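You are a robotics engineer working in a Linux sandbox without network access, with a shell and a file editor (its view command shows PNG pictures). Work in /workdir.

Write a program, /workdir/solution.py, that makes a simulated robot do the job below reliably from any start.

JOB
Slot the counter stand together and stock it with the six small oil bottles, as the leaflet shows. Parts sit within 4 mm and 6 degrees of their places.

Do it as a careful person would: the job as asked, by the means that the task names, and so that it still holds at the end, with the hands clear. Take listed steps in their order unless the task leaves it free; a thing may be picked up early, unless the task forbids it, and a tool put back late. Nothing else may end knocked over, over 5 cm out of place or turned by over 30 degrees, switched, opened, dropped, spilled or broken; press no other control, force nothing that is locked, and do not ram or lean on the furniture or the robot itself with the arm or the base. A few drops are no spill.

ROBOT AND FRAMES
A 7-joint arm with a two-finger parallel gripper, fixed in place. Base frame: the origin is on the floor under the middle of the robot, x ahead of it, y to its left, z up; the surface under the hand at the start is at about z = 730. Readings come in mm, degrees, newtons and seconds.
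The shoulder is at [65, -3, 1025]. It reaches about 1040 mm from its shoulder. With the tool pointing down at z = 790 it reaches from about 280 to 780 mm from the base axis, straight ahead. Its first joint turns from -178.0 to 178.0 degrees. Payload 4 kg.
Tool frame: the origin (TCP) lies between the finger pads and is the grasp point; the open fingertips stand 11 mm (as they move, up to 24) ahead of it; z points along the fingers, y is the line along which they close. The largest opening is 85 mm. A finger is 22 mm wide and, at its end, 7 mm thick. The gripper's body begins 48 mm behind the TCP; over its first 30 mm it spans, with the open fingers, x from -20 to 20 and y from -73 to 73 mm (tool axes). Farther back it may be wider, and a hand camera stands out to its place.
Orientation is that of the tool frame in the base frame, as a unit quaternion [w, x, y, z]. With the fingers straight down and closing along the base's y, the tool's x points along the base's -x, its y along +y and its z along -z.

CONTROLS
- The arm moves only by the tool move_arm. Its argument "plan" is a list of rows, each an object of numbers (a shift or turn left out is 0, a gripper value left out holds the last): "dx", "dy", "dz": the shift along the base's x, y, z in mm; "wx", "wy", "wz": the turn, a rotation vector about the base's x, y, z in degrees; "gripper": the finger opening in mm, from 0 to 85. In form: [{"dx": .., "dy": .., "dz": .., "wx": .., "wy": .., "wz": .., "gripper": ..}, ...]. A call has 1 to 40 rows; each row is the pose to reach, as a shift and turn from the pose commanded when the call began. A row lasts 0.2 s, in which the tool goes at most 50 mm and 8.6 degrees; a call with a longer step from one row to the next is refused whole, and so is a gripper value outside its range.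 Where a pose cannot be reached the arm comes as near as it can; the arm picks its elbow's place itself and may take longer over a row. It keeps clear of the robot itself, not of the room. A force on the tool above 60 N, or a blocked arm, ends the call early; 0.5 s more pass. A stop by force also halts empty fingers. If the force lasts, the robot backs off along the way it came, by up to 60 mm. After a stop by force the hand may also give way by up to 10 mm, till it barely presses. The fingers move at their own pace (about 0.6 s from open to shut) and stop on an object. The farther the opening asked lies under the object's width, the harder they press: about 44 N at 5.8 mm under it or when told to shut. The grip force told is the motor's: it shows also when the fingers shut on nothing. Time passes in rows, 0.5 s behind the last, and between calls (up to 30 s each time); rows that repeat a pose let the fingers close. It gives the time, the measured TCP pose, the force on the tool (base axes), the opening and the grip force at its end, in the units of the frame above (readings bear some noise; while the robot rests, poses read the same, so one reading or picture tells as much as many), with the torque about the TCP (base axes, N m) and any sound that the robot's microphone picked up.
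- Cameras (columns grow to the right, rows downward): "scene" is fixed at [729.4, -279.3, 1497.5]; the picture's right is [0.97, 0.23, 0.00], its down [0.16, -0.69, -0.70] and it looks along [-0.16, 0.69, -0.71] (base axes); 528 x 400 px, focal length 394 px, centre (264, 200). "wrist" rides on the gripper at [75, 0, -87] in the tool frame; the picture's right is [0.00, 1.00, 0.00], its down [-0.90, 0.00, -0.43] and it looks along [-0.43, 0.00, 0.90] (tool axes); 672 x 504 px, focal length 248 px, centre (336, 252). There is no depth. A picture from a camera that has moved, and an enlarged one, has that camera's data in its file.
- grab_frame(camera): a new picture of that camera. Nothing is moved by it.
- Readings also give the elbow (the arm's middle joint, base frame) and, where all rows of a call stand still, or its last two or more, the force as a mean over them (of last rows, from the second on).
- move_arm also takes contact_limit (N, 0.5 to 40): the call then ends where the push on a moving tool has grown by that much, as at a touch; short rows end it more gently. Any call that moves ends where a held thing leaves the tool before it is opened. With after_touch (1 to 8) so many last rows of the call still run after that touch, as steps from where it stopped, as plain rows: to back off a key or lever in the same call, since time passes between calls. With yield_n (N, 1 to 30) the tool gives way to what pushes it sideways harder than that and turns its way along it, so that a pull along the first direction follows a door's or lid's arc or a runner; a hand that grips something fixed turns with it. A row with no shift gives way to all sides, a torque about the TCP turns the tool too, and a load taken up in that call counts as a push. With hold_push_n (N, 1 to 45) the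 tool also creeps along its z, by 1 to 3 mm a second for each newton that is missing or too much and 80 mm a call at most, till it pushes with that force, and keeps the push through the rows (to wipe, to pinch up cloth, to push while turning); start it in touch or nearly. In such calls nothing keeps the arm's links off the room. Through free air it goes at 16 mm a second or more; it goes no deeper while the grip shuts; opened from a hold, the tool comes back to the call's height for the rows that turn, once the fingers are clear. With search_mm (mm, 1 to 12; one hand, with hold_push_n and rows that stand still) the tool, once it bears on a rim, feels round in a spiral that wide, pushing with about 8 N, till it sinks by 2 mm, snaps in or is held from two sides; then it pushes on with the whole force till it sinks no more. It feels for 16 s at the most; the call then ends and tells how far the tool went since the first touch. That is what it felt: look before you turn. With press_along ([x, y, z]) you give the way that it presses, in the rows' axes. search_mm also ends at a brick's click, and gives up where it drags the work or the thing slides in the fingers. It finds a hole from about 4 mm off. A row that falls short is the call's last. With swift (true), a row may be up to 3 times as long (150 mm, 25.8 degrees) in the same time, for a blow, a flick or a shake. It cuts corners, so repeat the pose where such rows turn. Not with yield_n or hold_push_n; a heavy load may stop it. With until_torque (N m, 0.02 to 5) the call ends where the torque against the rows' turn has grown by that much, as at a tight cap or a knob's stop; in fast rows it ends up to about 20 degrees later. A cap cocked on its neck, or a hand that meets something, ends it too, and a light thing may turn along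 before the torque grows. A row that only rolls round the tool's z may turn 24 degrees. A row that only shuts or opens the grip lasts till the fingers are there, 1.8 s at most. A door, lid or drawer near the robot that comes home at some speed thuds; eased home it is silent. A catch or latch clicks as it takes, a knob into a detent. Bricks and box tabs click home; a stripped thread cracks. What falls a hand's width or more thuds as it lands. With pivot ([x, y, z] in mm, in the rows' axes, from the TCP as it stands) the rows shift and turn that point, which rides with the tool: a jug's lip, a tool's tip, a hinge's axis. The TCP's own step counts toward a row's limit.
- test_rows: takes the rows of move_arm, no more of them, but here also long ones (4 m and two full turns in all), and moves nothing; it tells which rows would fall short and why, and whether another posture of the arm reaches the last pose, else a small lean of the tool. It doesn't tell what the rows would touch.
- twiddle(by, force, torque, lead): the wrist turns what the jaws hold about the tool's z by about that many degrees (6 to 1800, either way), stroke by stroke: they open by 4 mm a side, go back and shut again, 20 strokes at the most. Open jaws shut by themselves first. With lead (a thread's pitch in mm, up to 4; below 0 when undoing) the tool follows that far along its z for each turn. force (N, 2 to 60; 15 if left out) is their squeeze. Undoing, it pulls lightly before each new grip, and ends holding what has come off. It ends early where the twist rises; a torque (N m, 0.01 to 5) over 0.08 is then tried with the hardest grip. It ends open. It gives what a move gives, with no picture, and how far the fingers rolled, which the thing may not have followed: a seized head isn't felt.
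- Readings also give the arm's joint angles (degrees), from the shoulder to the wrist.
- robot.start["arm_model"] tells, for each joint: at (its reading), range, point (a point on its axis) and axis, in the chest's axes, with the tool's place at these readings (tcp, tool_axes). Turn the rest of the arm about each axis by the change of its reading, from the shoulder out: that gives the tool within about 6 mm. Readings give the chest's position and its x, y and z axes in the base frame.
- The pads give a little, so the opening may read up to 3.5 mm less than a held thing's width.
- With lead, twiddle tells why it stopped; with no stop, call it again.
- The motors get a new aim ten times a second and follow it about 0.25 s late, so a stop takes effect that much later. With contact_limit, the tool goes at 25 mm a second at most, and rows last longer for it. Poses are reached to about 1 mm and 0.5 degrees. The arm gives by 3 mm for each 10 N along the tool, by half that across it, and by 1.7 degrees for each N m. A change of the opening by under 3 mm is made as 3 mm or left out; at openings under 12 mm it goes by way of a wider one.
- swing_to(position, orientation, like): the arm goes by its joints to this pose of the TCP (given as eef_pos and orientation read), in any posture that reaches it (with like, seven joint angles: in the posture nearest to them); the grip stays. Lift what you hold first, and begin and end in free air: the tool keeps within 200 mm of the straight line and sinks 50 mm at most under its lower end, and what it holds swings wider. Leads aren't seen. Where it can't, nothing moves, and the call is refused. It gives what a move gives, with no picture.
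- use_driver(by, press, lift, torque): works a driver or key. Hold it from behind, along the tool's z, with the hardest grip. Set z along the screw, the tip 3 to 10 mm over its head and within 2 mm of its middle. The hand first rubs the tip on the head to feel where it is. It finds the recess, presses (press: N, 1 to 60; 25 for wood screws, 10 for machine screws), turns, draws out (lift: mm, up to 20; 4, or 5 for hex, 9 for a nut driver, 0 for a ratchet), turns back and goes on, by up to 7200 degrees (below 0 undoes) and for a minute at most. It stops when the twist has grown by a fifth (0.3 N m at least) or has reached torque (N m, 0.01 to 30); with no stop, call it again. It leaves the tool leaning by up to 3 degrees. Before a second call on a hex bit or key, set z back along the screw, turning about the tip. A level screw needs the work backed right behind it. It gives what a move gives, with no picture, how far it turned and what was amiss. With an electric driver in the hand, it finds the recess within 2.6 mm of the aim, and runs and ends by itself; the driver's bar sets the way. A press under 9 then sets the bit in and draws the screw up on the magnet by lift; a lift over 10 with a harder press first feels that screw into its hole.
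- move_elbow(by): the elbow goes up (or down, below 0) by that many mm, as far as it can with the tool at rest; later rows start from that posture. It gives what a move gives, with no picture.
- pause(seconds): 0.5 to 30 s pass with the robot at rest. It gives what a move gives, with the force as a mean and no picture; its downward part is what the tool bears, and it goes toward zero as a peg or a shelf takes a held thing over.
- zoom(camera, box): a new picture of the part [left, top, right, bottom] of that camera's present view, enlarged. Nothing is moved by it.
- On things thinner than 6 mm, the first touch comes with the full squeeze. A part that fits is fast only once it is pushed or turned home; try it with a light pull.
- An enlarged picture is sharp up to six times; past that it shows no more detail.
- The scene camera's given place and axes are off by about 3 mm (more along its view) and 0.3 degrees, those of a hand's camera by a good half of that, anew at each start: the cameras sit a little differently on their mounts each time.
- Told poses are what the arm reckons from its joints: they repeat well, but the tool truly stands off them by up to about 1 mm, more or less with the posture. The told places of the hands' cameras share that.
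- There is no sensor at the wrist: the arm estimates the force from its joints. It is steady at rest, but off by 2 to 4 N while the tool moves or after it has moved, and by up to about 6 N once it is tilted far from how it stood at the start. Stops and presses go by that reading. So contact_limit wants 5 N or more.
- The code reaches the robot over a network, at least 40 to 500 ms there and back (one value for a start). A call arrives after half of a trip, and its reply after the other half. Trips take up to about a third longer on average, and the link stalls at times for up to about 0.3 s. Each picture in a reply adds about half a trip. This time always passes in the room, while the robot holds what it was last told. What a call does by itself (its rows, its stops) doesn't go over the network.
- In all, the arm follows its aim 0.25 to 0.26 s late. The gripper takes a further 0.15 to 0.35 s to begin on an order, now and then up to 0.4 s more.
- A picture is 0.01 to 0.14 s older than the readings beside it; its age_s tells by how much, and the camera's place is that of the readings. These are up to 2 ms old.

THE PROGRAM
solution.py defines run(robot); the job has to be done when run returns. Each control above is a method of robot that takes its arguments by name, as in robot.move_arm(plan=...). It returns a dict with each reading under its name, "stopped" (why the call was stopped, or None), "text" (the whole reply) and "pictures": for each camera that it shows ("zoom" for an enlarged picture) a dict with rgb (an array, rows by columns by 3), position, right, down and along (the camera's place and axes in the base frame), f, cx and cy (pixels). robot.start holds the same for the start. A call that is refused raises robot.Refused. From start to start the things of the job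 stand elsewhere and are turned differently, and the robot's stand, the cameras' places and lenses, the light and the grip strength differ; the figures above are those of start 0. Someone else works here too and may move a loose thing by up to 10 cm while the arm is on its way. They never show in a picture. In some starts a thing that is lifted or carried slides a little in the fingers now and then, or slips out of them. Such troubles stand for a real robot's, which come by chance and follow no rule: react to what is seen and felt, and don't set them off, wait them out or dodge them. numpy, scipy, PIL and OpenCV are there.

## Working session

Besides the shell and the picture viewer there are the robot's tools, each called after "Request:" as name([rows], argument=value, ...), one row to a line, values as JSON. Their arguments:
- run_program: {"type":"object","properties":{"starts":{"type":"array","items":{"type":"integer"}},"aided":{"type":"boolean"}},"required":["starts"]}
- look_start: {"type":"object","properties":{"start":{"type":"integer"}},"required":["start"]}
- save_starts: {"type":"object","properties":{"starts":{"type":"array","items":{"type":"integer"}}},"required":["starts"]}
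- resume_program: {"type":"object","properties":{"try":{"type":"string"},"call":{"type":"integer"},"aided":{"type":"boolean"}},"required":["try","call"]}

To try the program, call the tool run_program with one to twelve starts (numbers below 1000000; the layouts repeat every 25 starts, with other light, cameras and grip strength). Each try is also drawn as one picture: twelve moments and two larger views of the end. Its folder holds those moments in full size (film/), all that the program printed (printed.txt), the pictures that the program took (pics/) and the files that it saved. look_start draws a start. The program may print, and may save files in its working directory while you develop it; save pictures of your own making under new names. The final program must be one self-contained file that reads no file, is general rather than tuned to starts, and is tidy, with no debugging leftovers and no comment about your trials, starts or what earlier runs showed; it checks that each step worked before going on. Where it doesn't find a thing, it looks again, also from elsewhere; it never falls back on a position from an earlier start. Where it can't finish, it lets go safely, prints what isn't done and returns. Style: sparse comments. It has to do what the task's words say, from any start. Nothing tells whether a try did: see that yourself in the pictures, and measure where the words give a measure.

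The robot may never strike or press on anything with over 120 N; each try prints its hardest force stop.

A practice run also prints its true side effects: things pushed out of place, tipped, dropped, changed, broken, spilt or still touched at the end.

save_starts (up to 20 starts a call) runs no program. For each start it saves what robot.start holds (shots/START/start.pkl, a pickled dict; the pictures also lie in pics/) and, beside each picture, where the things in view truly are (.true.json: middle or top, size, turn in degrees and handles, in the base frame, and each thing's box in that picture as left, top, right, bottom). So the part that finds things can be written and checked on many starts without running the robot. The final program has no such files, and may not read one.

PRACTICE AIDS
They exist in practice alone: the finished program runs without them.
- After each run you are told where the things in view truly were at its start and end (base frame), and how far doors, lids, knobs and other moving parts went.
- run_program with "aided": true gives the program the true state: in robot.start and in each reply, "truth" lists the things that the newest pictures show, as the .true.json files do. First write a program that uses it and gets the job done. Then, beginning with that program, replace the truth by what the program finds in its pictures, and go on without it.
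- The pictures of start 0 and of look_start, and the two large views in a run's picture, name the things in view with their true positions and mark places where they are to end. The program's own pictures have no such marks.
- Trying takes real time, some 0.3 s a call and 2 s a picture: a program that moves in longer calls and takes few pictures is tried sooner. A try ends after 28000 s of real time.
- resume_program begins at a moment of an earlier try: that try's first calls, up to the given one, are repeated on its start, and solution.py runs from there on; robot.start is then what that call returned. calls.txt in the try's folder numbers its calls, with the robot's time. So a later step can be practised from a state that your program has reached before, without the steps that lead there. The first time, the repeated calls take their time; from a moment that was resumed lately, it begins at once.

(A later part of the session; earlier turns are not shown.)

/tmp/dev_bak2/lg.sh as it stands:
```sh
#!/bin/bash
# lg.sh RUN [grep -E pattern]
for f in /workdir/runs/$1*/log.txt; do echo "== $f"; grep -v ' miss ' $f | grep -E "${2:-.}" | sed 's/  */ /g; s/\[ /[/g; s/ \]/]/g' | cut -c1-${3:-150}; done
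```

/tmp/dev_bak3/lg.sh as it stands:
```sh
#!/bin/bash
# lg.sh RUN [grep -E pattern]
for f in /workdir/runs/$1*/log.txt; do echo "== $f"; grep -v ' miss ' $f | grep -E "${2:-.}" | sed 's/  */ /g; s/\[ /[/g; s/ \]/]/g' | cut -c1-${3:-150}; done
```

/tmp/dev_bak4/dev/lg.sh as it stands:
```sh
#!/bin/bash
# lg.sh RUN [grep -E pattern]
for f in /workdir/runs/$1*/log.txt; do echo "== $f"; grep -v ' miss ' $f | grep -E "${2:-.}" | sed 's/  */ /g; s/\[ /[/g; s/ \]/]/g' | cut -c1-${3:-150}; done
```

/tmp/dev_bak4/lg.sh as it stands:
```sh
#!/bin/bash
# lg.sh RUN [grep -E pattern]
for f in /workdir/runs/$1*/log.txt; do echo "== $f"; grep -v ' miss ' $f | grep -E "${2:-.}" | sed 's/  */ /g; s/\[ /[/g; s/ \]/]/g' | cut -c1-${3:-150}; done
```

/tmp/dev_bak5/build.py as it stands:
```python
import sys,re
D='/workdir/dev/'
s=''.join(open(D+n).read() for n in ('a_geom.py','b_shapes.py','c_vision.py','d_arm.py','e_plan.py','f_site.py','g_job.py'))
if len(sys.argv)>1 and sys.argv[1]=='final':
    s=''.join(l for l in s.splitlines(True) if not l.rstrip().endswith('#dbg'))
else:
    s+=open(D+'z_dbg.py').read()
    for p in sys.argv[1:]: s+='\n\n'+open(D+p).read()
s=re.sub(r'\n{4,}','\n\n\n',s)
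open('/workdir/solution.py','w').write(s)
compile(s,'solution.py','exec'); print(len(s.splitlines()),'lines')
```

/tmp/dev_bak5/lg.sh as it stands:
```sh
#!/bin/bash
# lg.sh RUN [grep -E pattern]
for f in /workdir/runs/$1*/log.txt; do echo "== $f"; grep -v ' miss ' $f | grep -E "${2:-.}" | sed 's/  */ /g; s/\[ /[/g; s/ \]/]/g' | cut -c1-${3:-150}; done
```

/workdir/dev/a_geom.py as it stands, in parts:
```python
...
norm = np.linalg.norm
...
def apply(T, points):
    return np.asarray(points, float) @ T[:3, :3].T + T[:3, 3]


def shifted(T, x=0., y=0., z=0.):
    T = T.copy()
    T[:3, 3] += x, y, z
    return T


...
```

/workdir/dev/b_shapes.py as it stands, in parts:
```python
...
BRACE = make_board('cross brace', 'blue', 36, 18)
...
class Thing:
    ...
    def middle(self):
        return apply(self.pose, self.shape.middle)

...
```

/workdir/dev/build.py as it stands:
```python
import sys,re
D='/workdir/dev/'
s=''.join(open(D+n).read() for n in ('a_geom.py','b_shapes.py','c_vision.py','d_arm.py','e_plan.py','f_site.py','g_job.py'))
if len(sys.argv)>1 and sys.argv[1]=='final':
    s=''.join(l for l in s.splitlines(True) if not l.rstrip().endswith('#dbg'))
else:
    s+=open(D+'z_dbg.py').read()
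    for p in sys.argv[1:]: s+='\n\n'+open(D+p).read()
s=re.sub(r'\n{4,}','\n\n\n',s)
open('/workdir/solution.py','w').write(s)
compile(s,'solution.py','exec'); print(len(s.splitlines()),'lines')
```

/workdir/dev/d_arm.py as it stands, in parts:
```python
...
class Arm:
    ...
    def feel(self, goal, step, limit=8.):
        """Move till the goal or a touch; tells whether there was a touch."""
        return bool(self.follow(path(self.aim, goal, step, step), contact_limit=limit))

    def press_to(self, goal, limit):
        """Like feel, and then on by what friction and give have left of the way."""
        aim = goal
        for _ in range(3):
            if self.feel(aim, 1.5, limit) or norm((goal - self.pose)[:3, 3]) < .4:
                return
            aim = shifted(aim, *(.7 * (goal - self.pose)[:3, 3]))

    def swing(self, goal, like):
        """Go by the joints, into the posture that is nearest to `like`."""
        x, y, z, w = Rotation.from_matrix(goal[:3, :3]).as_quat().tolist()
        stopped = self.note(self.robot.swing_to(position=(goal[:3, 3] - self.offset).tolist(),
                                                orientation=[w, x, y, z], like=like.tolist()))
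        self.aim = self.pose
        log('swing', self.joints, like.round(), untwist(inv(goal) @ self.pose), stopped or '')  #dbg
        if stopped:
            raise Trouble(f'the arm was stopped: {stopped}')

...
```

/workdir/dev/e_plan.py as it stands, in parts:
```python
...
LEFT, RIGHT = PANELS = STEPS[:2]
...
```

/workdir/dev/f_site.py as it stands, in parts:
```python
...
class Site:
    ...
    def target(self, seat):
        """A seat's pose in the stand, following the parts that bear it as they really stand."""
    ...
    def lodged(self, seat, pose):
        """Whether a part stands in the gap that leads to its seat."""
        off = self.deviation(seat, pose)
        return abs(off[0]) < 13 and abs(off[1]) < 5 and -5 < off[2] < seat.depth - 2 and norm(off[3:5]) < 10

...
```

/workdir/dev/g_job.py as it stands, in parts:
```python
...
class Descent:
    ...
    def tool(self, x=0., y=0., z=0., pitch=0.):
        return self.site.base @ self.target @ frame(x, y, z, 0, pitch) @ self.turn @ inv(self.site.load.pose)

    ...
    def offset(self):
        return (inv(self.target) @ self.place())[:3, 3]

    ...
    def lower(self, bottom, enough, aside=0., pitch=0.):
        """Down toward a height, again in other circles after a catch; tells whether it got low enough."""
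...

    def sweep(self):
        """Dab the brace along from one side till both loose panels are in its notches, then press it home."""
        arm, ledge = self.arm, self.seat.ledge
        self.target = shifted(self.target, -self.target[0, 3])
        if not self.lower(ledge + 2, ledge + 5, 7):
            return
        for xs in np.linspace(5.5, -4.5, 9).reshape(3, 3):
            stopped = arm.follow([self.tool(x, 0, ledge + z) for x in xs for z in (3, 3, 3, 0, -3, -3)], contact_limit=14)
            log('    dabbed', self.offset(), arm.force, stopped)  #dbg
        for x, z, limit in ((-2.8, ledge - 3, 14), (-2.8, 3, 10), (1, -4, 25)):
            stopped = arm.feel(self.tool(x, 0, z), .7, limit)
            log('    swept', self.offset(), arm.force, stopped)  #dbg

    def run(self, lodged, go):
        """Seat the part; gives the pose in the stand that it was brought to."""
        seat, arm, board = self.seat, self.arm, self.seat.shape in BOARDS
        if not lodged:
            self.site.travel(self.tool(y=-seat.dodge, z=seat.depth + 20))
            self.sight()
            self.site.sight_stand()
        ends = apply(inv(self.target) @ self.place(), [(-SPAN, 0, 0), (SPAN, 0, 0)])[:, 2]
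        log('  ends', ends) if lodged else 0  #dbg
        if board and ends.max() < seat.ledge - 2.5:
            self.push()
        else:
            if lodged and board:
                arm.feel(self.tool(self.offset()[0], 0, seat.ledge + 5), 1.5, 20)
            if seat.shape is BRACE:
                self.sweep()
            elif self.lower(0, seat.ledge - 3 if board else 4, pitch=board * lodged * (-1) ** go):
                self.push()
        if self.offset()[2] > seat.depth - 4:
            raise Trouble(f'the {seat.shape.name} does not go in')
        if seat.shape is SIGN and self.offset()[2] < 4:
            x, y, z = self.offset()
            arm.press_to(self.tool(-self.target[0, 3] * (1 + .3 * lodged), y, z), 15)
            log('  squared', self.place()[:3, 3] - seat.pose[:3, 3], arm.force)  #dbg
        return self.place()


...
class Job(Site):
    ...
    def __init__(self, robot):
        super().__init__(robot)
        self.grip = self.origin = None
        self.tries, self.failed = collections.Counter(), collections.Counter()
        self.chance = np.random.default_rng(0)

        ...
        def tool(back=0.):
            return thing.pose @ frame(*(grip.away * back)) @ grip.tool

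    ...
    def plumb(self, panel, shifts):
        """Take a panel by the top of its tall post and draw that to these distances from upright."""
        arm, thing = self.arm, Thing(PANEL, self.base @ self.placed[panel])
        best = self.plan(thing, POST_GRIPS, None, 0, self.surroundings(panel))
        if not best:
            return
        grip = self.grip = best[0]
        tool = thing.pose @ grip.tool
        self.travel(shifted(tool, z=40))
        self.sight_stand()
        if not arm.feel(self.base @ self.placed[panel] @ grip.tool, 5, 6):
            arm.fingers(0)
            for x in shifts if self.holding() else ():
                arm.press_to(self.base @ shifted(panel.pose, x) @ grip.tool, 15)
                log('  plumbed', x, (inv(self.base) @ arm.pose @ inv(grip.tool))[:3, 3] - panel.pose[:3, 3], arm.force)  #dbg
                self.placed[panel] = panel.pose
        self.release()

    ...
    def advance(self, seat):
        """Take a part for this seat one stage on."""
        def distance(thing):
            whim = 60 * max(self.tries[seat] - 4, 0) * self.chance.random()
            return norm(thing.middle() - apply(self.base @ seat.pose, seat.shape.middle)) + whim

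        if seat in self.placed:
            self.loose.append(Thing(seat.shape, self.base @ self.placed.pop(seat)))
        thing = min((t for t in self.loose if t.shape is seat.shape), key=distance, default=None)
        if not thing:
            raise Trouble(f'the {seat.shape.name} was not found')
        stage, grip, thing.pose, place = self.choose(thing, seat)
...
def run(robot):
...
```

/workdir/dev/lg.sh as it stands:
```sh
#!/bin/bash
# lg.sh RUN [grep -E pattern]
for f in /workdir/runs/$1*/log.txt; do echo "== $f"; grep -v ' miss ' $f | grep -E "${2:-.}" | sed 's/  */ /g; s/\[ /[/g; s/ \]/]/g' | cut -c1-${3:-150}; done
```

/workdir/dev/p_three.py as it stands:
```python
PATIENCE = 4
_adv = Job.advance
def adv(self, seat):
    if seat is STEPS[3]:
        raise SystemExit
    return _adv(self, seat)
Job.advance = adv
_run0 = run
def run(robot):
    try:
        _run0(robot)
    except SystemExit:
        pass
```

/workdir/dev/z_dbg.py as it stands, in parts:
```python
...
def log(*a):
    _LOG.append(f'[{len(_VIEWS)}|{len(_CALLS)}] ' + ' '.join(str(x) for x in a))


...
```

View /workdir/runs/030_start29/film.png

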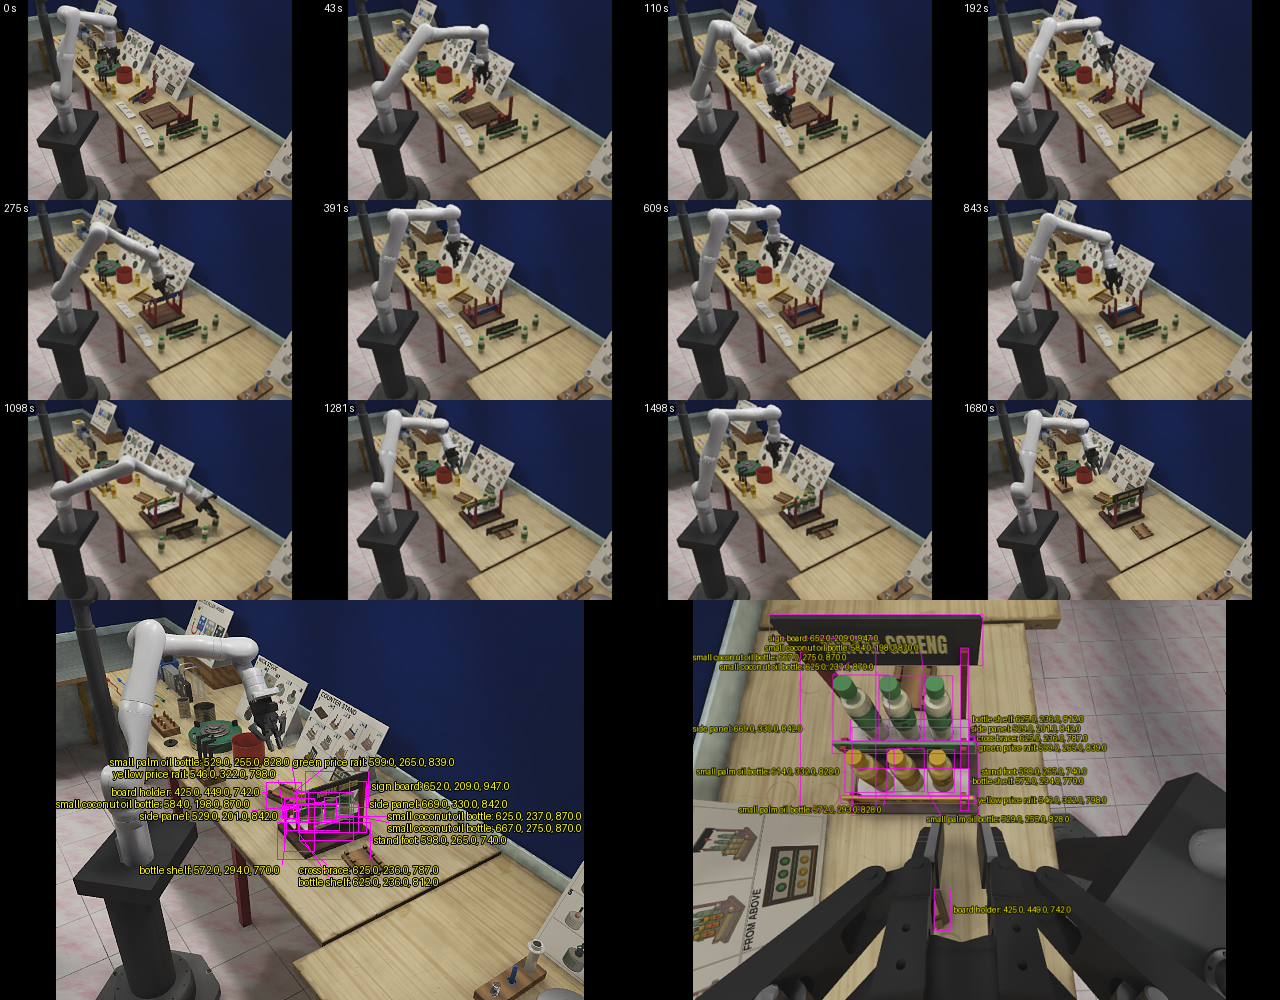

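```bash
cd /workdir && ls runs/030_start29 runs/030_start29/film | head -40; cat runs/030_start29/printed.txt | head -20 | cut -c1-200; dev/lg.sh 030 'dabbed|swept|plumbed|lean \[|TROUBLE|ends|CAUGHT|AMISS|squared|lodged' 130 | grep -v 'lean \[' 
```

```text
runs/030_start29:
calls.txt
film
film.png
log.txt
pics
printed.txt
solution.py
truth.pkl
views.pkl

runs/030_start29/film:
00_0s.png
01_43s.png
02_110s.png
03_192s.png
04_275s.png
05_391s.png
06_609s.png
07_843s.png
08_1098s.png
09_1281s.png
10_1498s.png
11_1680s.png
["[120|632] TROUBLE a part slipped out of the fingers ('green bottle', array([896.27,  58.07", "[144|744] TROUBLE a part slipped out of the fingers ('yellow bottle', array([212.4 , 412.9"] 14 done
views 176 time 1680.3 cpu 127
== /workdir/runs/030_start27/log.txt
[36|142] dabbed [2.56 -0.18 18.] [-0.3 -0.8 5.1] None
[36|143] dabbed [-1.29 0.07 17.9] [-3.6 -1.2 4.4] None
[36|144] dabbed [-4.38 -0.04 18.3] [-2.9 -1.2 5.6] None
[36|145] swept [-4.09 0.08 17.5] [-3.8 0.1 6.2] False
[36|146] swept [-1.88 -0. 4.41] [-0.7 -3.2 6.] False
[36|147] swept [-1.19 -0.08 1.3] [-5. -1.2 10.8] False
[38|164] plumbed 0 [-0.16 -0.7 0.19] [-0.5 -0.7 3.5]
[40|178] plumbed 0 [-0.52 -0.05 0.29] [-1.8 -0.6 1.2]
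[49|229] plumbed -10.403109371873098 [-6.34 0.02 -0.03] [1.7 -3.4 3.]
[49|232] plumbed 0 [-1.39 -0.43 0.13] [-1.2 2.8 2.7]
[51|244] plumbed 0 [0.58 -0.36 0.11] [-0.6 -0.3 3.6]
[104|529] plumbed -9.870724356063757 [-7.23 -0.96 0.51] [3.8 -6.3 3.6]
[104|532] plumbed 0 [-3.17 -0.92 0.21] [-3.6 4.5 3.5]
[106|546] plumbed 0 [0.29 -0.03 -0.3] [3.4 -0.9 3.1]
[113|582] squared [0.21 -0.45 -0.01] [1.5 -2.5 4.2]
== /workdir/runs/030_start29/log.txt
[36|141] dabbed [1.48 -0.32 18.18] [-1.8 -0.9 2.1] None
[36|142] dabbed [-1.55 -0.08 18.47] [-3. -1.5 3.4] None
[36|143] dabbed [-5.19 0.05 18.57] [-3.3 -1.6 3.7] None
[36|144] swept [-4.63 0.13 18.18] [0.1 0.5 3.3] False
[36|145] swept [-4.16 0.05 17.18] [0.9 0.3 0.5] True
[36|146] swept [-2.6 0.2 4.92] [2.3 2.3 11.] True
[38|163] plumbed 0 [-0.49 -0.13 0.21] [2.3 -0.3 -2.2]
[40|177] plumbed 0 [-0.38 0.63 0.33] [2.9 -1.6 1.3]
[42|194] plumbed 0 [-0.11 -0.02 -0.31] [0.2 0.8 -3.3]
[44|208] plumbed 0 [-0.49 -0.84 0.54] [0.4 0.8 2.]
[46|225] plumbed 0 [0.6 -0.56 0.52] [0.2 0.6 1.4]
[48|239] plumbed 0 [0.43 -0.03 0.67] [4.1 -1.1 1.8]
[49|244] stage lodged cross brace 2
[52|258] ends [12.33 5.85]
[54|276] plumbed 0 [0.83 -0.79 -0.02] [2.1 -0.8 -2.1]
[56|289] plumbed 0 [0.1 -0.24 0.39] [1.9 -0.5 3.5]
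[57|294] stage lodged cross brace 3
[60|308] ends [11.76 4.33]
[62|326] plumbed 0 [-0.24 0.42 0.43] [0. 0.2 -2.]
[64|334] stage lodged cross brace 4
[67|348] ends [8.2 2.94]
[69|366] plumbed 0 [0.54 0.61 0.19] [2.2 0.5 3.3]
[79|417] plumbed 0 [-0.53 -0.66 -0.04] [3.4 -0.7 -0.9]
[82|435] plumbed 0 [0.35 -0.95 0.16] [0. -0.1 -1.1]
[85|455] plumbed 0 [0.98 -0.35 0.28] [1.3 2.2 -3.8]
[120|632] TROUBLE a part slipped out of the fingers ('green bottle', array([896.27, 58.07, 812.15]))
[144|744] TROUBLE a part slipped out of the fingers ('yellow bottle', array([212.4 , 412.9 , 809.95]))
[172|873] squared [-0.26 -0.16 0.38] [4.5 2.9 1.4]
== /workdir/runs/030_start31/log.txt
[36|142] dabbed [3.54 -0.01 18.87] [-2.1 -2.3 4.2] None
[36|143] dabbed [-0.03 -0.29 19.07] [-0.4 -5.2 3.6] None
[36|144] dabbed [-3.92 0.03 18.97] [-2.5 -4.7 2.9] None
[36|145] swept [-3.49 0.07 18.37] [-3.1 -3.9 3.1] False
[36|146] swept [-3.78 -0.05 16.96] [-0.9 -3.9 -1.4] True
[36|147] swept [0.26 0.15 0.97] [-5.8 -1.7 7.4] False
[45|198] plumbed -10.284973552752966 [-6.06 -0.7 1.16] [0.9 -6. 2.2]
[45|201] plumbed 0 [-1.34 -0.66 0.75] [-3.6 0.6 1.8]
[47|213] plumbed 0 [0.07 -0.39 0.29] [-1.5 -1.9 -1.5]
[56|263] plumbed -10.06397622863404 [-6.27 -0.33 1.36] [2.9 -3.9 1.4]
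[56|266] plumbed 0 [-1.5 -0.36 0.91] [-1.3 2.8 0.6]
[58|278] plumbed 0 [0.17 -0.89 0.28] [-0.6 -2.9 0.3]
[109|544] CAUGHT sign board [0.52 0.87 13.33]
[111|555] squared [1.73 0.72 -0.79] [0.7 -4.8 -1.8]
== /workdir/runs/030_start32/log.txt
[36|142] dabbed [3.15 0.47 17.96] [-1.1 -1.1 1.7] None
[36|143] dabbed [-0.67 0.25 17.76] [-2.8 -1.6 0.2] None
[36|144] dabbed [-3.83 0.13 17.07] [-1.7 -1.1 0.] None
[36|145] swept [-3.2 -0.05 14.77] [-1.1 -0.5 -1.9] False
[36|146] swept [-2.07 -0.08 3.77] [-0.7 -1.6 -0.5] False
[36|147] swept [-0.6 0.18 0.96] [-5.1 0.9 7.9] False
[38|162] plumbed 0 [-0.48 -1.13 0.4] [-0.9 1.6 1.]
[40|176] plumbed 0 [-0.92 -0.94 0.66] [-1.4 1.1 0.2]
[49|226] plumbed -14 [-10.18 -0.6 0.93] [3.5 -3.1 -0.3]
[49|228] plumbed 0 [-2.47 -0.98 0.41] [-1.9 1.1 -0.7]
[52|248] plumbed 0 [0.16 0.5 0.1] [1.8 0.3 -0.3]
[54|256] stage lodged shelf 2
[57|270] ends [0.48 8.65]
[59|291] plumbed -10.448540733130905 [-5.06 -0.48 0.67] [4.5 -3. 0.1]
[59|294] plumbed 0 [-0.51 -0.35 0.59] [0. 1. 1.9]
[118|598] squared [0.49 0.09 -0.15] [1.5 -3.1 -1.4]
== /workdir/runs/030_start33/log.txt
[36|142] CAUGHT cross brace [6.96 0.61 23.05]
[38|146] dabbed [3.34 -0.09 19.18] [-2.1 -0.9 2.6] None
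[38|147] dabbed [0.02 -0.13 19.68] [-0.8 -1.9 3.5] None
[38|148] dabbed [-4.18 0.16 18.78] [0.5 -4.2 4.] None
[38|149] swept [-3.84 0.11 18.57] [-0.7 -2.6 3.5] False
[38|150] swept [-3.7 -0.04 17.47] [-0.5 -2.5 -0.5] True
[38|151] swept [-0.36 -0.14 16.98] [-2.1 -0.4 0.5] True
[39|156] stage lodged cross brace 2
[42|170] ends [17.19 17.41]
[42|174] dabbed [3.69 0.91 18.18] [-0.5 -0.9 3.3] None
[42|175] dabbed [-0.27 0.63 18.08] [-1.2 -3.3 3.7] None
[42|176] dabbed [-3.34 0.74 18.08] [-2.8 -4.1 4.9] None
[42|177] swept [-2.71 0.77 17.08] [-2.3 -2.7 3.5] False
[42|178] swept [-2.71 0.89 7.72] [-4.7 -2.2 8.] False
[42|179] swept [-1.51 1.12 4.08] [-8.4 -2.8 14.2] False
[44|195] plumbed 0 [-1.03 -0.83 0.29] [-1.4 0.8 0.3]
[46|209] plumbed 0 [-0.46 -0.06 0.42] [-2.3 -0.4 3.3]
[111|546] squared [1.1 -0.29 -0.09] [2.4 -1.8 -0.3]
== /workdir/runs/030_start34/log.txt
[36|142] dabbed [2.49 0.19 18.37] [-0.9 -2.9 4.3] None
[36|143] dabbed [-0.72 0.38 16.36] [1. -1.5 1.1] None
[36|144] dabbed [-4.65 0.48 18.58] [-0.6 -2.1 2.8] None
[36|145] swept [-3.97 0.52 18.48] [-1.1 -1.6 2.9] False
[36|146] swept [-3.31 0.36 18.38] [-0.6 -1.6 -1.1] True
[36|147] swept [-2.02 0.76 18.38] [-2.5 -1.5 -0.4] True
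[37|152] stage lodged cross brace 2
[40|166] ends [17.79 17.86]
[40|171] dabbed [2.66 0.17 18.] [-0.2 -1.7 2.8] None
[40|172] dabbed [-0.66 0.21 16.7] [0.2 -1.1 3.1] None
[40|173] dabbed [-4.2 0.43 17.79] [-0.8 -1.7 4.1] None
[40|174] swept [-3.7 0.34 17.69] [-1. -0.7 2.5] False
[40|175] swept [-2.89 0.56 17.68] [0.1 -0.6 0.2] True
[40|176] swept [-0.25 0.03 0.93] [-2. 1.1 8.7] False
[42|192] plumbed -13.399585829149299 [-10.87 0.19 -0.02] [3.8 -3.4 -0.8]
[42|194] plumbed 0 [-2.54 0.38 0.08] [-0.4 2. -1.5]
[45|214] plumbed 0 [-0.37 -0.03 0.36] [1.6 -1.6 1.1]
[55|268] plumbed -12.716620621709522 [-9.14 -1.2 0.85] [4.5 -2.7 -0.3]
[55|271] plumbed 0 [-1.41 -0.09 0.29] [-2. 0.1 -1.5]
[58|289] plumbed 0 [0.6 -0.14 0.08] [0.9 -0.5 -0.6]
[68|342] plumbed -12.637577015753115 [-10.56 0.81 -0.07] [4.3 -2.5 -1.5]
[68|344] plumbed 0 [-2.92 -0.34 0.03] [-2.7 2.3 -0.2]
[70|356] plumbed 0 [-0.32 0.04 0.06] [2.2 -0.6 -0.3]
[116|607] plumbed -12.351498757262396 [-8.08 0.39 0.66] [5. -4.9 1.7]
[116|610] plumbed 0 [-3.79 0.54 0.28] [-1.3 3.5 0.2]
[118|624] plumbed 0 [1.09 0.16 0.09] [3.2 -4.7 -0.4]
[125|660] squared [0.21 0.08 0.31] [3.3 -4.4 2.]
[126|665] stage lodged sign board 2
[129|678] ends [-0.11 -0.47]
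[129|682] squared [0.04 0.9 0.24] [2.7 -3.5 -0.8]
[130|687] stage lodged sign board 3
[133|700] ends [1.45 -0.34]
[133|704] squared [0.49 0.66 0.32] [3.2 -6.2 1.2]
```

```bash
cd /workdir && for s in 33 34 29; do echo == $s; grep -v ' miss ' runs/030_start$s/log.txt | awk '/stage seat cross/{p=1} /stage seat shelf/{p=0} p' | grep -E 'lean \[|sits cross|foot |pushed|stage|plumbed' | sed 's/  */ /g; s/\[ /[/g; s/ \]/]/g' | cut -c1-120; done; ls; ls start0/pics runs/002_start0/pics 2>/dev/null | head -30
```

```text
== 33
[30|114] stage seat cross brace 1
[39|156] foot [-2.65 -0.94 0. 0. 0. 0.28] 0.97
[39|156] sits cross brace [1.3 0.46 17.3 1.57 -0.07 -0.03] 1.0 err [1.6 1. -0.3] tilt 1
[39|156] lean [0.0, 0.1] si(-94,842)t0 si(97,842)t0 cr(3,802)t1
[39|156] stage lodged cross brace 2
[43|184] foot [-0.12 -0.34 0. 0. 0. -0.] 0.97
[43|184] sits cross brace [-1.96 0.71 4.22 1.4 0.47 -0.07] 0.96 err [1.3 1.9 -0.2] tilt 1
[43|184] lean [-3.4, -3.0] si(-99,842)t3 si(91,842)t3 cr(-0,789)t1
[44|195] plumbed 0 [-1.03 -0.83 0.29] [-1.4 0.8 0.3]
[45|200] foot [-0.05 -0.2 0. 0. 0. -0.12] 1.0
[45|200] sits cross brace [-0.99 0.35 2.7 1.98 0.18 -0.1] 0.99 err [1.2 1.5 -0.7] tilt 1
[46|209] plumbed 0 [-0.46 -0.06 0.42] [-2.3 -0.4 3.3]
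[47|214] foot [0.02 -0.13 0. 0. 0. -0.08] 0.98
[47|214] sits cross brace [-0.24 0.38 1.88 1.16 -0.12 -0.07] 1.0 err [1.5 1. -0.9] tilt 0
[47|214] lean [-0.2, -0.1] si(-94,842)t0 si(96,841)t0 cr(1,786)t0
== 34
[30|114] stage seat cross brace 1
[37|152] foot [-0.01 -0.1 0. 0. 0. 0.] 0.99
[37|152] sits cross brace [-1.77 0.58 17.82 1.66 -0.02 -0.07] 0.99 err [-0. 1. 0.2] tilt 1
[37|152] lean [1.6, 1.8] si(-92,842)t2 si(99,842)t2 cr(-2,803)t1
[37|152] stage lodged cross brace 2
[41|181] foot [-0.57 -0.47 0. 0. 0. -0.01] 0.99
[41|181] sits cross brace [0.78 -0.17 1.14 0.58 -0.1 -0.03] 1.0 err [0.8 1.8 -0.2] tilt 0
[41|181] lean [1.9, 0.9] si(-92,842)t2 si(97,842)t1 cr(2,786)t0
[42|192] plumbed -13.399585829149299 [-10.87 0.19 -0.02] [3.8 -3.4 -0.8]
[42|194] plumbed 0 [-2.54 0.38 0.08] [-0.4 2. -1.5]
[43|199] foot [-4.54 -0.57 0. 0. 0. 0.34] 0.94
[43|199] sits cross brace [0.68 -0.12 1.82 0.98 -0.25 -0.07] 0.99 err [0.6 1.9 -0.8] tilt 0
[44|202] foot [-0.05 0.38 0. 0. 0. -0.01] 1.0
[44|202] sits cross brace [0.74 -0.05 1.61 0.97 -0.31 -0.05] 0.98 err [0.7 1.5 -0.6] tilt 0
[44|202] lean [-0.2, 1.4] si(-94,842)t0 si(97,842)t1 cr(1,786)t0
[45|214] plumbed 0 [-0.37 -0.03 0.36] [1.6 -1.6 1.1]
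[46|219] foot [-0.11 0.1 0. 0. 0. -0.01] 0.98
[46|219] sits cross brace [0.16 -0.05 1.69 0.91 -0.09 -0.1] 1.0 err [1.3 1.4 -0.7] tilt 0
[47|222] foot [0.05 -0.04 0. 0. 0. -0.01] 0.99
[47|222] sits cross brace [0.33 0.08 1.44 0.93 -0.08 -0.07] 0.98 err [1.1 1.3 -0.5] tilt 0
[47|222] lean [0.0, 0.1] si(-94,842)t0 si(96,842)t0 cr(1,786)t0
== 29
[30|113] stage seat cross brace 1
[37|151] foot [-0.39 -0.12 0. 0. 0. 0.01] 0.94
[37|151] sits cross brace [-2.49 0.02 5.61 0.69 -0.18 0.03] 0.98 err [1.3 -1. -0.6] tilt 0
[37|151] lean [-4.0, -4.4] si(89,842)t5 si(-101,842)t4 cr(-1,790)t0
[38|163] plumbed 0 [-0.49 -0.13 0.21] [2.3 -0.3 -2.2]
[39|168] foot [-0.23 -0.38 0. 0. 0. -0.02] 0.98
[39|168] sits cross brace [-0.68 0.12 11.27 0.81 3.22 -0.07] 0.99 err [1.4 -0.9 -0.1] tilt 3
[40|177] plumbed 0 [-0.38 0.63 0.33] [2.9 -1.6 1.3]
[41|182] foot [0.55 0.45 0. 0. 0. 0.04] 0.99
[41|182] sits cross brace [-0.78 0.14 8.96 0.99 1.92 -0.06] 0.98 err [1.4 -1. 0.1] tilt 2
[41|182] lean [-0.2, -1.7] si(93,842)t2 si(-95,842)t0 cr(1,794)t2
[42|194] plumbed 0 [-0.11 -0.02 -0.31] [0.2 0.8 -3.3]
[43|199] foot [-0.28 -0.01 0. 0. 0. -0.03] 0.98
[43|199] sits cross brace [-0.9 0.22 9.62 1.27 2.07 -0.] 0.99 err [1. -1.7 0.5] tilt 2
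[44|208] plumbed 0 [-0.49 -0.84 0.54] [0.4 0.8 2.]
[45|213] foot [0.11 0.04 0. 0. 0. -0.] 0.98
[45|213] sits cross brace [-0.83 0.26 9.61 1.31 2.05 -0.01] 0.99 err [1.6 -1. -0.5] tilt 2
[45|213] lean [-0.1, -1.7] si(94,842)t2 si(-94,842)t0 cr(1,794)t2
[46|225] plumbed 0 [0.6 -0.56 0.52] [0.2 0.6 1.4]
[47|230] foot [-0.07 -0.24 0. 0. 0. 0.02] 0.98
[47|230] sits cross brace [-0.26 0.42 10.83 1.17 3.15 -0.1] 1.0 err [0.8 -1.3 0.3] tilt 3
[48|239] plumbed 0 [0.43 -0.03 0.67] [4.1 -1.1 1.8]
[49|244] foot [0.09 0.3 0. 0. 0. -0.02] 1.0
[49|244] sits cross brace [-0.78 0.41 9.09 1.39 1.96 -0.01] 0.99 err [1.6 -1.2 0.] tilt 2
[49|244] lean [-0.0, -1.7] si(94,842)t2 si(-95,842)t0 cr(1,794)t2
[49|244] stage lodged cross brace 2
[52|259] pushed [-1.81 0.24 1.92 0.15 0.96 0.15] [1.4 2.8 -0.2] [-0.07, -0.16, 0.37]
[53|264] foot [0.22 0.01 0. 0. 0. -0.05] 0.93
[53|264] sits cross brace [-2.65 0.14 2.98 0.87 -0.92 0.07] 0.98 err [1.3 -1.2 0.] tilt 1
[53|264] lean [-4.6, -5.0] si(88,842)t5 si(-102,842)t5 cr(-2,788)t1
[54|276] plumbed 0 [0.83 -0.79 -0.02] [2.1 -0.8 -2.1]
[55|281] foot [0.81 -0.17 0. 0. 0. -0.23] 1.0
[55|281] sits cross brace [-1.07 0.11 8.47 1.03 2.44 0.02] 0.97 err [0.5 -1. -0.4] tilt 3
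[56|289] plumbed 0 [0.1 -0.24 0.39] [1.9 -0.5 3.5]
[57|294] foot [-0.14 0.56 0. 0. 0. 0.01] 0.99
[57|294] sits cross brace [-0.9 0.3 8.05 0.98 2.24 -0.06] 0.98 err [1.5 -0.7 0.] tilt 2
[57|294] lean [0.1, -1.6] si(94,842)t2 si(-94,842)t0 cr(1,793)t2
[57|294] stage lodged cross brace 3
[60|309] pushed [-0.21 -0.02 0.67 0.04 0.75 0.29] [-0.3 1. 2.] [0.03, 0.02, 0.26]
[61|314] foot [0.39 -0.24 0. 0. 0. -0.01] 0.99
[61|314] sits cross brace [-1.06 0.24 1.78 1.04 0.12 -0.02] 0.99 err [0.5 -0.5 -0.8] tilt 0
[61|314] lean [-1.2, -2.5] si(92,842)t3 si(-96,842)t1 cr(-1,786)t0
[62|326] plumbed 0 [-0.24 0.42 0.43] [0. 0.2 -2.]
[63|331] foot [-0.05 -0.31 0. 0. 0. -0.01] 0.99
[63|331] sits cross brace [-0.36 0.25 5.58 0.99 1.63 0.03] 1.0 err [1. -0.4 -0.5] tilt 1
[64|334] foot [0.01 0.01 0. 0. 0. -0.02] 0.99
[64|334] sits cross brace [-0.52 0.32 5.57 1. 1.59 0.03] 0.99 err [1.2 -0.5 -0.5] tilt 1
[64|334] lean [-0.1, -1.1] si(94,843)t1 si(-94,842)t0 cr(1,790)t1
[64|334] stage lodged cross brace 4
[67|349] pushed [0.55 0.93 2.1 0.55 0.75 -0.06] [-0.4 0.3 1.6] [0.08, 0.01, 0.36]
[68|354] foot [-0.1 0.1 0. 0. 0. 0.06] 1.0
[68|354] sits cross brace [-0.27 0.31 1.86 0.89 0.01 0.08] 1.0 err [0.8 0. -0.9] tilt 0
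[68|354] lean [-0.3, -1.4] si(94,842)t2 si(-95,842)t0 cr(1,786)t0
[69|366] plumbed 0 [0.54 0.61 0.19] [2.2 0.5 3.3]
[70|371] foot [-0.14 -0.27 0. 0. 0. -0.03] 1.0
[70|371] sits cross brace [-0.21 0.07 1.75 1.17 0.05 -0.05] 1.0 err [0.8 -1.2 -0.7] tilt 1
[71|374] foot [-0.09 -0.12 0. 0. 0. -0.02] 0.99
[71|374] sits cross brace [-0.3 0.26 1.36 1.2 0.07 -0.04] 1.0 err [1. -1.3 -0.3] tilt 1
[71|374] lean [0.1, -1.3] si(94,842)t1 si(-94,842)t0 cr(1,786)t1
dev
pics
runs
shots
solution.py
start0
tab.py
runs/002_start0/pics:
000_scene.json
000_scene.png
000_wrist.json
000_wrist.png
001_zoom.json
001_zoom.png
002_zoom.json
002_zoom.png
003_zoom.json
003_zoom.png
004_zoom.json
004_zoom.png
005_zoom.json
005_zoom.png
006_zoom.json
006_zoom.png
007_zoom.json
007_zoom.png
008_zoom.json
008_zoom.png
009_zoom.json
009_zoom.png

start0/pics:
000_scene.json
000_scene.png
000_wrist.json
000_wrist.png
```

```bash
cd /workdir && for s in 27 31 32; do echo == $s; grep -v ' miss ' runs/030_start$s/log.txt | awk '/stage seat cross/{p=1} /stage seat green bottle/{p=0} p' | grep -E 'lean \[|pushed|stage|plumbed' | sed 's/  */ /g; s/\[ /[/g; s/ \]/]/g' | cut -c1-135; done; echo; dev/lg.sh 030_start34 'lean \[|stage|plumbed|squared|sits sign' 160 | tail -22
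```

```text
== 27
[30|114] stage seat cross brace 1
[37|152] lean [-0.2, -1.4] si(-96,842)t0 si(92,842)t1 cr(-1,786)t0
[38|164] plumbed 0 [-0.16 -0.7 0.19] [-0.5 -0.7 3.5]
[40|178] plumbed 0 [-0.52 -0.05 0.29] [-1.8 -0.6 1.2]
[41|183] lean [0.0, 0.1] si(-96,842)t0 si(95,842)t0 cr(-0,786)t0
[41|183] stage seat shelf 1
[47|212] pushed [0.23 0.07 0. -0.12 -0.1 0.14] [0. 0.5 3.3] [-0.31, -0.18, 0.08]
[48|217] lean [1.0, -0.1] si(-94,842)t1 si(95,841)t0 cr(-0,786)t0 bo(-0,770)t0
[49|229] plumbed -10.403109371873098 [-6.34 0.02 -0.03] [1.7 -3.4 3.]
[49|232] plumbed 0 [-1.39 -0.43 0.13] [-1.2 2.8 2.7]
[51|244] plumbed 0 [0.58 -0.36 0.11] [-0.6 -0.3 3.6]
[52|249] lean [0.8, 0.3] si(-94,842)t1 si(94,842)t0 cr(-0,786)t0 bo(-1,770)t0
[52|249] stage seat shelf 1
[58|278] pushed [-0.35 0.17 0.24 -0.09 0.28 -0.01] [0.6 -1.5 1.8] [0.04, -0.16, 0.13]
[59|283] lean [0.9, 0.1] si(-94,842)t1 si(95,842)t0 cr(-0,786)t0 bo(-0,812)t0 bo(-1,770)t0
[59|283] stage seat green rail 1
[65|311] pushed [-0.02 0.11 0.17 -0.05 0.66 -0.05] [0.4 1.1 2.8] [-0.39, -0.05, 0.09]
[66|316] lean [0.8, 0.4] si(-95,842)t1 si(95,842)t1 cr(-0,786)t1 gr(1,838)t0 bo(-1,812)t0 bo(-1,770)t0
[66|316] stage seat yellow rail 1
[72|344] pushed [-0.3 -0.11 0.26 0.02 0.53 -0.24] [-0.1 1.2 3.8] [-0.16, 0.03, 0.1]
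[73|349] lean [0.9, 0.3] si(-94,842)t1 si(96,842)t0 cr(-0,786)t1 ye(0,796)t0 gr(0,838)t0 bo(-0,812)t0 bo(-0,770)t0
== 31
[30|114] stage seat cross brace 1
[37|152] lean [1.0, 0.6] si(-92,842)t1 si(97,842)t1 cr(1,786)t0
[37|152] stage seat shelf 1
[43|181] pushed [-0.14 -0.05 -0.21 0.03 0.05 0.01] [-0.9 -2.5 0.7] [0.18, -0.03, 0.08]
[44|186] lean [1.0, -0.2] si(-93,842)t1 si(95,841)t0 cr(1,786)t0 bo(0,770)t0
[45|198] plumbed -10.284973552752966 [-6.06 -0.7 1.16] [0.9 -6. 2.2]
[45|201] plumbed 0 [-1.34 -0.66 0.75] [-3.6 0.6 1.8]
[47|213] plumbed 0 [0.07 -0.39 0.29] [-1.5 -1.9 -1.5]
[48|218] lean [1.0, 0.2] si(-93,842)t1 si(96,842)t0 cr(1,786)t1 bo(0,770)t0
[48|218] stage seat shelf 1
[54|246] pushed [-0.11 0.08 0.28 -0.11 0.27 0.14] [-2.1 -1.3 0.9] [0.16, -0.22, 0.12]
[55|251] lean [0.9, -0.1] si(-93,842)t1 si(95,841)t0 cr(1,786)t0 bo(0,770)t0 bo(1,812)t0
[56|263] plumbed -10.06397622863404 [-6.27 -0.33 1.36] [2.9 -3.9 1.4]
[56|266] plumbed 0 [-1.5 -0.36 0.91] [-1.3 2.8 0.6]
[58|278] plumbed 0 [0.17 -0.89 0.28] [-0.6 -2.9 0.3]
[59|283] lean [0.4, 0.3] si(-94,842)t1 si(96,842)t1 cr(1,786)t0 bo(0,771)t0 bo(1,812)t0
[59|283] stage seat green rail 1
[65|311] pushed [-0. 0.15 0.47 0.01 -0.11 0.01] [-1.7 -1.8 1.2] [0.08, -0.22, 0.27]
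[66|316] lean [0.5, -0.1] si(-94,842)t1 si(95,841)t0 cr(1,786)t0 gr(1,838)t0 bo(0,771)t0 bo(1,812)t0
[66|316] stage seat yellow rail 1
[72|344] pushed [0. -0.31 -0.36 -0.01 -0.2 0.01] [-1.7 -0.6 0.9] [-0.29, -0.31, 0.08]
[73|349] lean [0.4, -0.4] si(-95,842)t1 si(95,842)t0 cr(1,786)t0 ye(1,796)t0 gr(0,838)t0 bo(0,771)t0 bo(1,812)t0
== 32
[30|114] stage seat cross brace 1
[37|152] lean [-1.6, -1.0] si(-99,842)t2 si(93,842)t1 cr(-1,786)t0
[38|162] plumbed 0 [-0.48 -1.13 0.4] [-0.9 1.6 1.]
[40|176] plumbed 0 [-0.92 -0.94 0.66] [-1.4 1.1 0.2]
[41|181] lean [0.0, -0.0] si(-96,842)t0 si(95,842)t0 cr(-1,786)t0
[41|181] stage seat shelf 1
[47|209] pushed [0.48 0.07 -0.01 -0.12 0.09 -0.05] [-1.1 -0.7 -0.8] [-0.03, 0.1, 0.17]
[48|214] lean [2.3, 0.6] si(-92,842)t2 si(96,842)t1 cr(0,786)t0 bo(0,770)t0
[49|226] plumbed -14 [-10.18 -0.6 0.93] [3.5 -3.1 -0.3]
[49|228] plumbed 0 [-2.47 -0.98 0.41] [-1.9 1.1 -0.7]
[51|236] lean [-0.1, 0.9] si(-96,842)t0 si(95,842)t1 cr(-1,786)t1 bo(-1,774)t2
[52|248] plumbed 0 [0.16 0.5 0.1] [1.8 0.3 -0.3]
[54|256] lean [-0.1, -0.1] si(-96,842)t0 si(94,842)t0 cr(-0,786)t1 bo(-1,774)t2
[54|256] stage lodged shelf 2
[57|274] pushed [-0.1 0.61 0.74 0.53 0.01 -0.2] [1.7 2.5 -3.1] [-0.38, 0.31, -0.18]
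[58|279] lean [1.0, -0.1] si(-94,842)t1 si(94,841)t0 cr(-1,786)t0 bo(-1,771)t0
[59|291] plumbed -10.448540733130905 [-5.06 -0.48 0.67] [4.5 -3. 0.1]
[59|294] plumbed 0 [-0.51 -0.35 0.59] [0. 1. 1.9]
[61|302] lean [-0.1, 0.1] si(-96,842)t0 si(95,842)t0 cr(-1,786)t0 bo(-1,772)t1
[61|302] stage seat shelf 1
[67|330] pushed [0.29 0.55 -0.2 0.07 -0.09 0.12] [-2.7 -2. 14.] [-0.03, -0.02, 0.21]
[68|335] lean [0.1, -0.1] si(-95,841)t0 si(94,841)t0 cr(-1,786)t0 bo(-1,772)t1 bo(-1,812)t0
[68|335] stage seat green rail 1
[74|363] pushed [0.23 -0.3 0.2 -0.03 0.16 0.09] [-0.8 -1.5 0.6] [0.0, -0.11, 0.05]
[75|368] lean [0.4, -0.0] si(-95,842)t0 si(94,841)t0 cr(-1,786)t0 gr(0,838)t0 bo(-0,771)t0 bo(-0,812)t0
[75|368] stage seat yellow rail 1
[81|396] pushed [-0.19 -0.19 0.55 0.04 0.05 -0.06] [0.4 0.2 -0.3] [0.1, 0.11, 0.07]
[82|401] lean [0.3, -0.6] si(-95,842)t0 si(94,842)t1 cr(-1,786)t0 ye(-0,796)t0 gr(-1,838)t0 bo(-1,771)t0 bo(-1,812)t0

[105|539] stage seat yellow bottle 1
[110|567] lean [1.5, 1.1] si(-92,842)t2 si(97,842)t1 cr(2,786)t1 ye(1,796)t0 gr(2,839)t0 bo(1,770)t0 bo(2,812)t0
[110|567] stage seat yellow bottle 1
[115|595] lean [1.6, 1.1] si(-92,842)t2 si(97,842)t1 cr(1,786)t1 ye(1,796)t0 gr(2,839)t0 bo(1,770)t0 bo(1,812)t0
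[116|607] plumbed -12.351498757262396 [-8.08 0.39 0.66] [5. -4.9 1.7]
[116|610] plumbed 0 [-3.79 0.54 0.28] [-1.3 3.5 0.2]
[118|624] plumbed 0 [1.09 0.16 0.09] [3.2 -4.7 -0.4]
[119|629] lean [1.0, 1.1] si(-93,842)t1 si(97,842)t1 cr(1,787)t1 ye(1,797)t0 gr(2,839)t0 bo(1,771)t0 bo(2,812)t0
[119|629] stage seat sign board 1
[125|660] squared [0.21 0.08 0.31] [3.3 -4.4 2.]
[126|665] sits sign board [4.21 0.46 -0.29 0.6 0.11 -0.02] 0.99 err [0.4 1. 0.8] tilt 0
[126|665] lean [1.5, 1.2] si(-93,842)t1 si(97,842)t1 cr(1,786)t1 ye(1,797)t0 gr(2,839)t1 si(5,947)t0 bo(1,770)t0 bo(2,812)t0
[126|665] stage lodged sign board 2
[129|682] squared [0.04 0.9 0.24] [2.7 -3.5 -0.8]
[130|687] sits sign board [3.8 0.84 0.55 0.65 0.54 0.01] 0.98 err [0.2 1.3 -0.1] tilt 1
[130|687] lean [1.4, 1.1] si(-93,842)t1 si(97,842)t1 cr(1,786)t1 ye(1,798)t1 gr(2,839)t1 si(4,947)t1 bo(1,770)t0 bo(2,812)t0
[130|687] stage lodged sign board 3
[133|704] squared [0.49 0.66 0.32] [3.2 -6.2 1.2]
[134|709] sits sign board [2.06 0.74 0.22 0.44 -0.19 -0.04] 0.98 err [0.3 0.6 0.3] tilt 0
[134|709] lean [0.9, 0.5] si(-93,842)t1 si(97,842)t1 cr(1,786)t1 ye(1,797)t0 gr(2,839)t0 si(2,947)t0 bo(1,770)t0 bo(1,813)t0
[137|718] sits sign board [2.11 0.9 0.08 0.32 -0.18 -0.07] 0.97 err [0.1 0.3 0.4] tilt 0
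[137|718] lean [0.9, 0.5] si(-93,842)t1 si(97,842)t1 cr(1,786)t1 ye(1,797)t0 gr(2,839)t0 si(2,947)t0 bo(1,770)t0 bo(1,813)t0
```

```bash
cd /workdir && grep -l 'left the tool' runs/*/log.txt | while read f; do echo "== $f"; grep -n -B2 'left the tool' $f | sed 's/  */ /g; s/\[ /[/g' | cut -c1-110 | grep -v '^--' | grep -E 'left the|stopped|width|in hand|eased|stand' | head -8; grep -E 'TROUBLE.*slip|LIES' $f | sed 's/  */ /g' | cut -c1-150; done 2>/dev/null | head -90
```

```text
== runs/012_start1/log.txt
314-[61] width 22.9 [0.1 0.2 -0.5] 17.6
315:[61] miss [0.53 -0.08 0.26] [-0.11 -0.06 -0.01] F [-1.5 -0.3 -1.2] stopped in row 5: the held thing left t
== runs/013_start4/log.txt
131:[40|146] miss [-0.16 0.34 -46.8 ] [0.11 0.07 0.07] F [0.4 -0.3 1.2] stopped in row 7: the held thing left 
== runs/015_start7/log.txt
[76|269] TROUBLE a part slipped out of the fingers ('shelf', array([318.73, 232.2 , 850. ]))
[76|272] LIES side panel [494.0, 364.0, 842.0] -44.0 4
[76|272] LIES side panel [631.0, 233.0, 842.0] -44.0 4
== runs/021_start0/log.txt
686-[108|485] width 23.2 [0.4 0.2 0.5] 44.3
[86|374] TROUBLE a part slipped out of the fingers ('green bottle', array([822.43, 233.85, 812.48]))
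[108|486] TROUBLE a part slipped out of the fingers ('yellow bottle', array([342.87, 674.66, 754.41]))
[108|489] LIES small palm oil bottle [306.0, 718.0, 749.0] 70.0 90
== runs/021_start1/log.txt
260-[53|217] in hand [-0.09 -0.04 -0.13 0.29 -0.88 -0.02] 0.94
[53|219] TROUBLE a part slipped out of the fingers ('shelf', array([527.94, 420.16, 814.67]))
[53|222] LIES bottle shelf [517.0, 402.0, 815.0] 144.0 6
== runs/021_start2/log.txt
287-[60|237] width 54.1 [1.8 -1.9 0.6] 39.6
569-[102|428] width 23.2 [3. -0.7 1.4] 39.9
[60|238] TROUBLE a part slipped out of the fingers ('shelf', array([363.01, 206.27, 754.2 ]))
[102|429] TROUBLE a part slipped out of the fingers ('green bottle', array([665.48, -16.06, 754.5 ]))
== runs/021_start3/log.txt
412-[70|317] width 23.2 [0.8 1.1 1.6] 27.5
[70|318] TROUBLE a part slipped out of the fingers ('green bottle', array([753.65, 6.19, 754.5 ]))
== runs/021_start4/log.txt
242-[45|199] width 54.1 [-0.7 -1.2 0.9] 23.6
[45|200] TROUBLE a part slipped out of the fingers ('shelf', array([338.61, 274.55, 752. ]))
[125|566] TROUBLE a part slipped out of the fingers ('sign board', array([681.01, 186.54, 941.89]))
[125|569] LIES sign board [702.0, 197.0, 743.0] 41.0 69
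== runs/030_start29/log.txt
802-[120|631] width 23.2 [-0.2 1. 0.9] 26.9
940-[144|743] width 23.6 [0.5 -0.3 -0.1] 26.8
[120|632] TROUBLE a part slipped out of the fingers ('green bottle', array([896.27, 58.07, 812.15]))
[144|744] TROUBLE a part slipped out of the fingers ('yellow bottle', array([212.4 , 412.9 , 809.95]))
```

```bash
cd /workdir && cp -r dev /tmp/dev_bak6 && python - <<'E'
p='dev/g_job.py'; s=open(p).read()
old=s[s.index("    def sweep(self):"):s.index("    def run(self, lodged, go):")]
new='''    def sweep(self):
        """Bring the brace down aslant, which draws both loose panels to their stops and so under its notches."""
        arm, ledge = self.arm, self.seat.ledge
        self.target = shifted(self.target, -self.target[0, 3])
        if not self.lower(ledge + 14, ledge + 19, 7):
            return
        for x, z, limit in ((-3.4, ledge + .5, 14), (-3.4, ledge - 3, 14), (-6.3, ledge - 2.5, 14), (-1.5, ledge - 4, 14),
                            (-1.5, -5, 18)):
            stopped = arm.feel(self.tool(x, 0, z), .7, limit)
            log('    swept', self.offset(), arm.force, stopped)  #dbg
        arm.press_to(self.tool(.5, 0, self.offset()[2] - 5), 25)
        log('    centred', self.offset(), arm.force)  #dbg

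'''
s=s.replace(old,new)
s=s.replace("""            if lodged and board:
                arm.feel(self.tool(self.offset()[0], 0, seat.ledge + 5), 1.5, 20)""","""            if lodged and board:
                arm.feel(self.tool(self.offset()[0], 0, seat.depth - 6), 1.5, 20)""")
s=s.replace("""            x, y, z = self.offset()
            arm.press_to(self.tool(-self.target[0, 3] * (1 + .3 * lodged), y, z), 15)""","""            self.site.overdraw = np.clip(self.site.overdraw - .8 * lodged * self.target[0, 3], -7, 7)
            arm.press_to(self.tool(self.site.overdraw - self.target[0, 3], 0, -6), 25)""")
s=s.replace("arm.press_to(self.base @ shifted(panel.pose, x) @ grip.tool, 15)","arm.press_to(self.base @ shifted(panel.pose, x, 0, -4) @ grip.tool, 20)")
s=s.replace("""        self.grip = self.origin = None
""","""        self.grip = self.origin = None
        self.overdraw = 0.
""")
s=s.replace("""        def distance(thing):
            whim = 60 * max(self.tries[seat] - 4, 0) * self.chance.random()
            return norm(thing.middle() - apply(self.base @ seat.pose, seat.shape.middle)) + whim

        if seat in self.placed:
            self.loose.append(Thing(seat.shape, self.base @ self.placed.pop(seat)))
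""","""        def distance(thing):
            whim = 60 * max(self.tries[seat] - 4, 0) * self.chance.random()
            return norm(thing.middle() - near) + whim - 999 * self.lodged(seat, thing.pose)

        near = next((t.middle() for t in self.loose if seat is LEFT and t.shape is BRACE),
                    apply(self.base @ seat.pose, seat.shape.middle))
        if seat in self.placed:
            self.loose.append(Thing(seat.shape, self.base @ self.placed.pop(seat)))
""")
open(p,'w').write(s)
p='dev/d_arm.py'; s=open(p).read()
old=s[s.index("    def press_to(self"):s.index("    def swing(self")]
new='''    def press_to(self, goal, limit):
        """Like feel, and then on sideways by what friction and give have left of the way."""
        aim = goal
        for _ in range(4):
            if self.feel(aim, 1.5, limit) or norm((goal - self.pose)[:2, 3]) < .5:
                return
            aim = shifted(aim, *(.7 * (goal - self.pose)[:2, 3]))

'''
s=s.replace(old,new)
open(p,'w').write(s)
E
sed -i 's/^PATIENCE = 4/PATIENCE = 5/' dev/p_three.py; python dev/build.py p_three.py
```

```text
1907 lines
```

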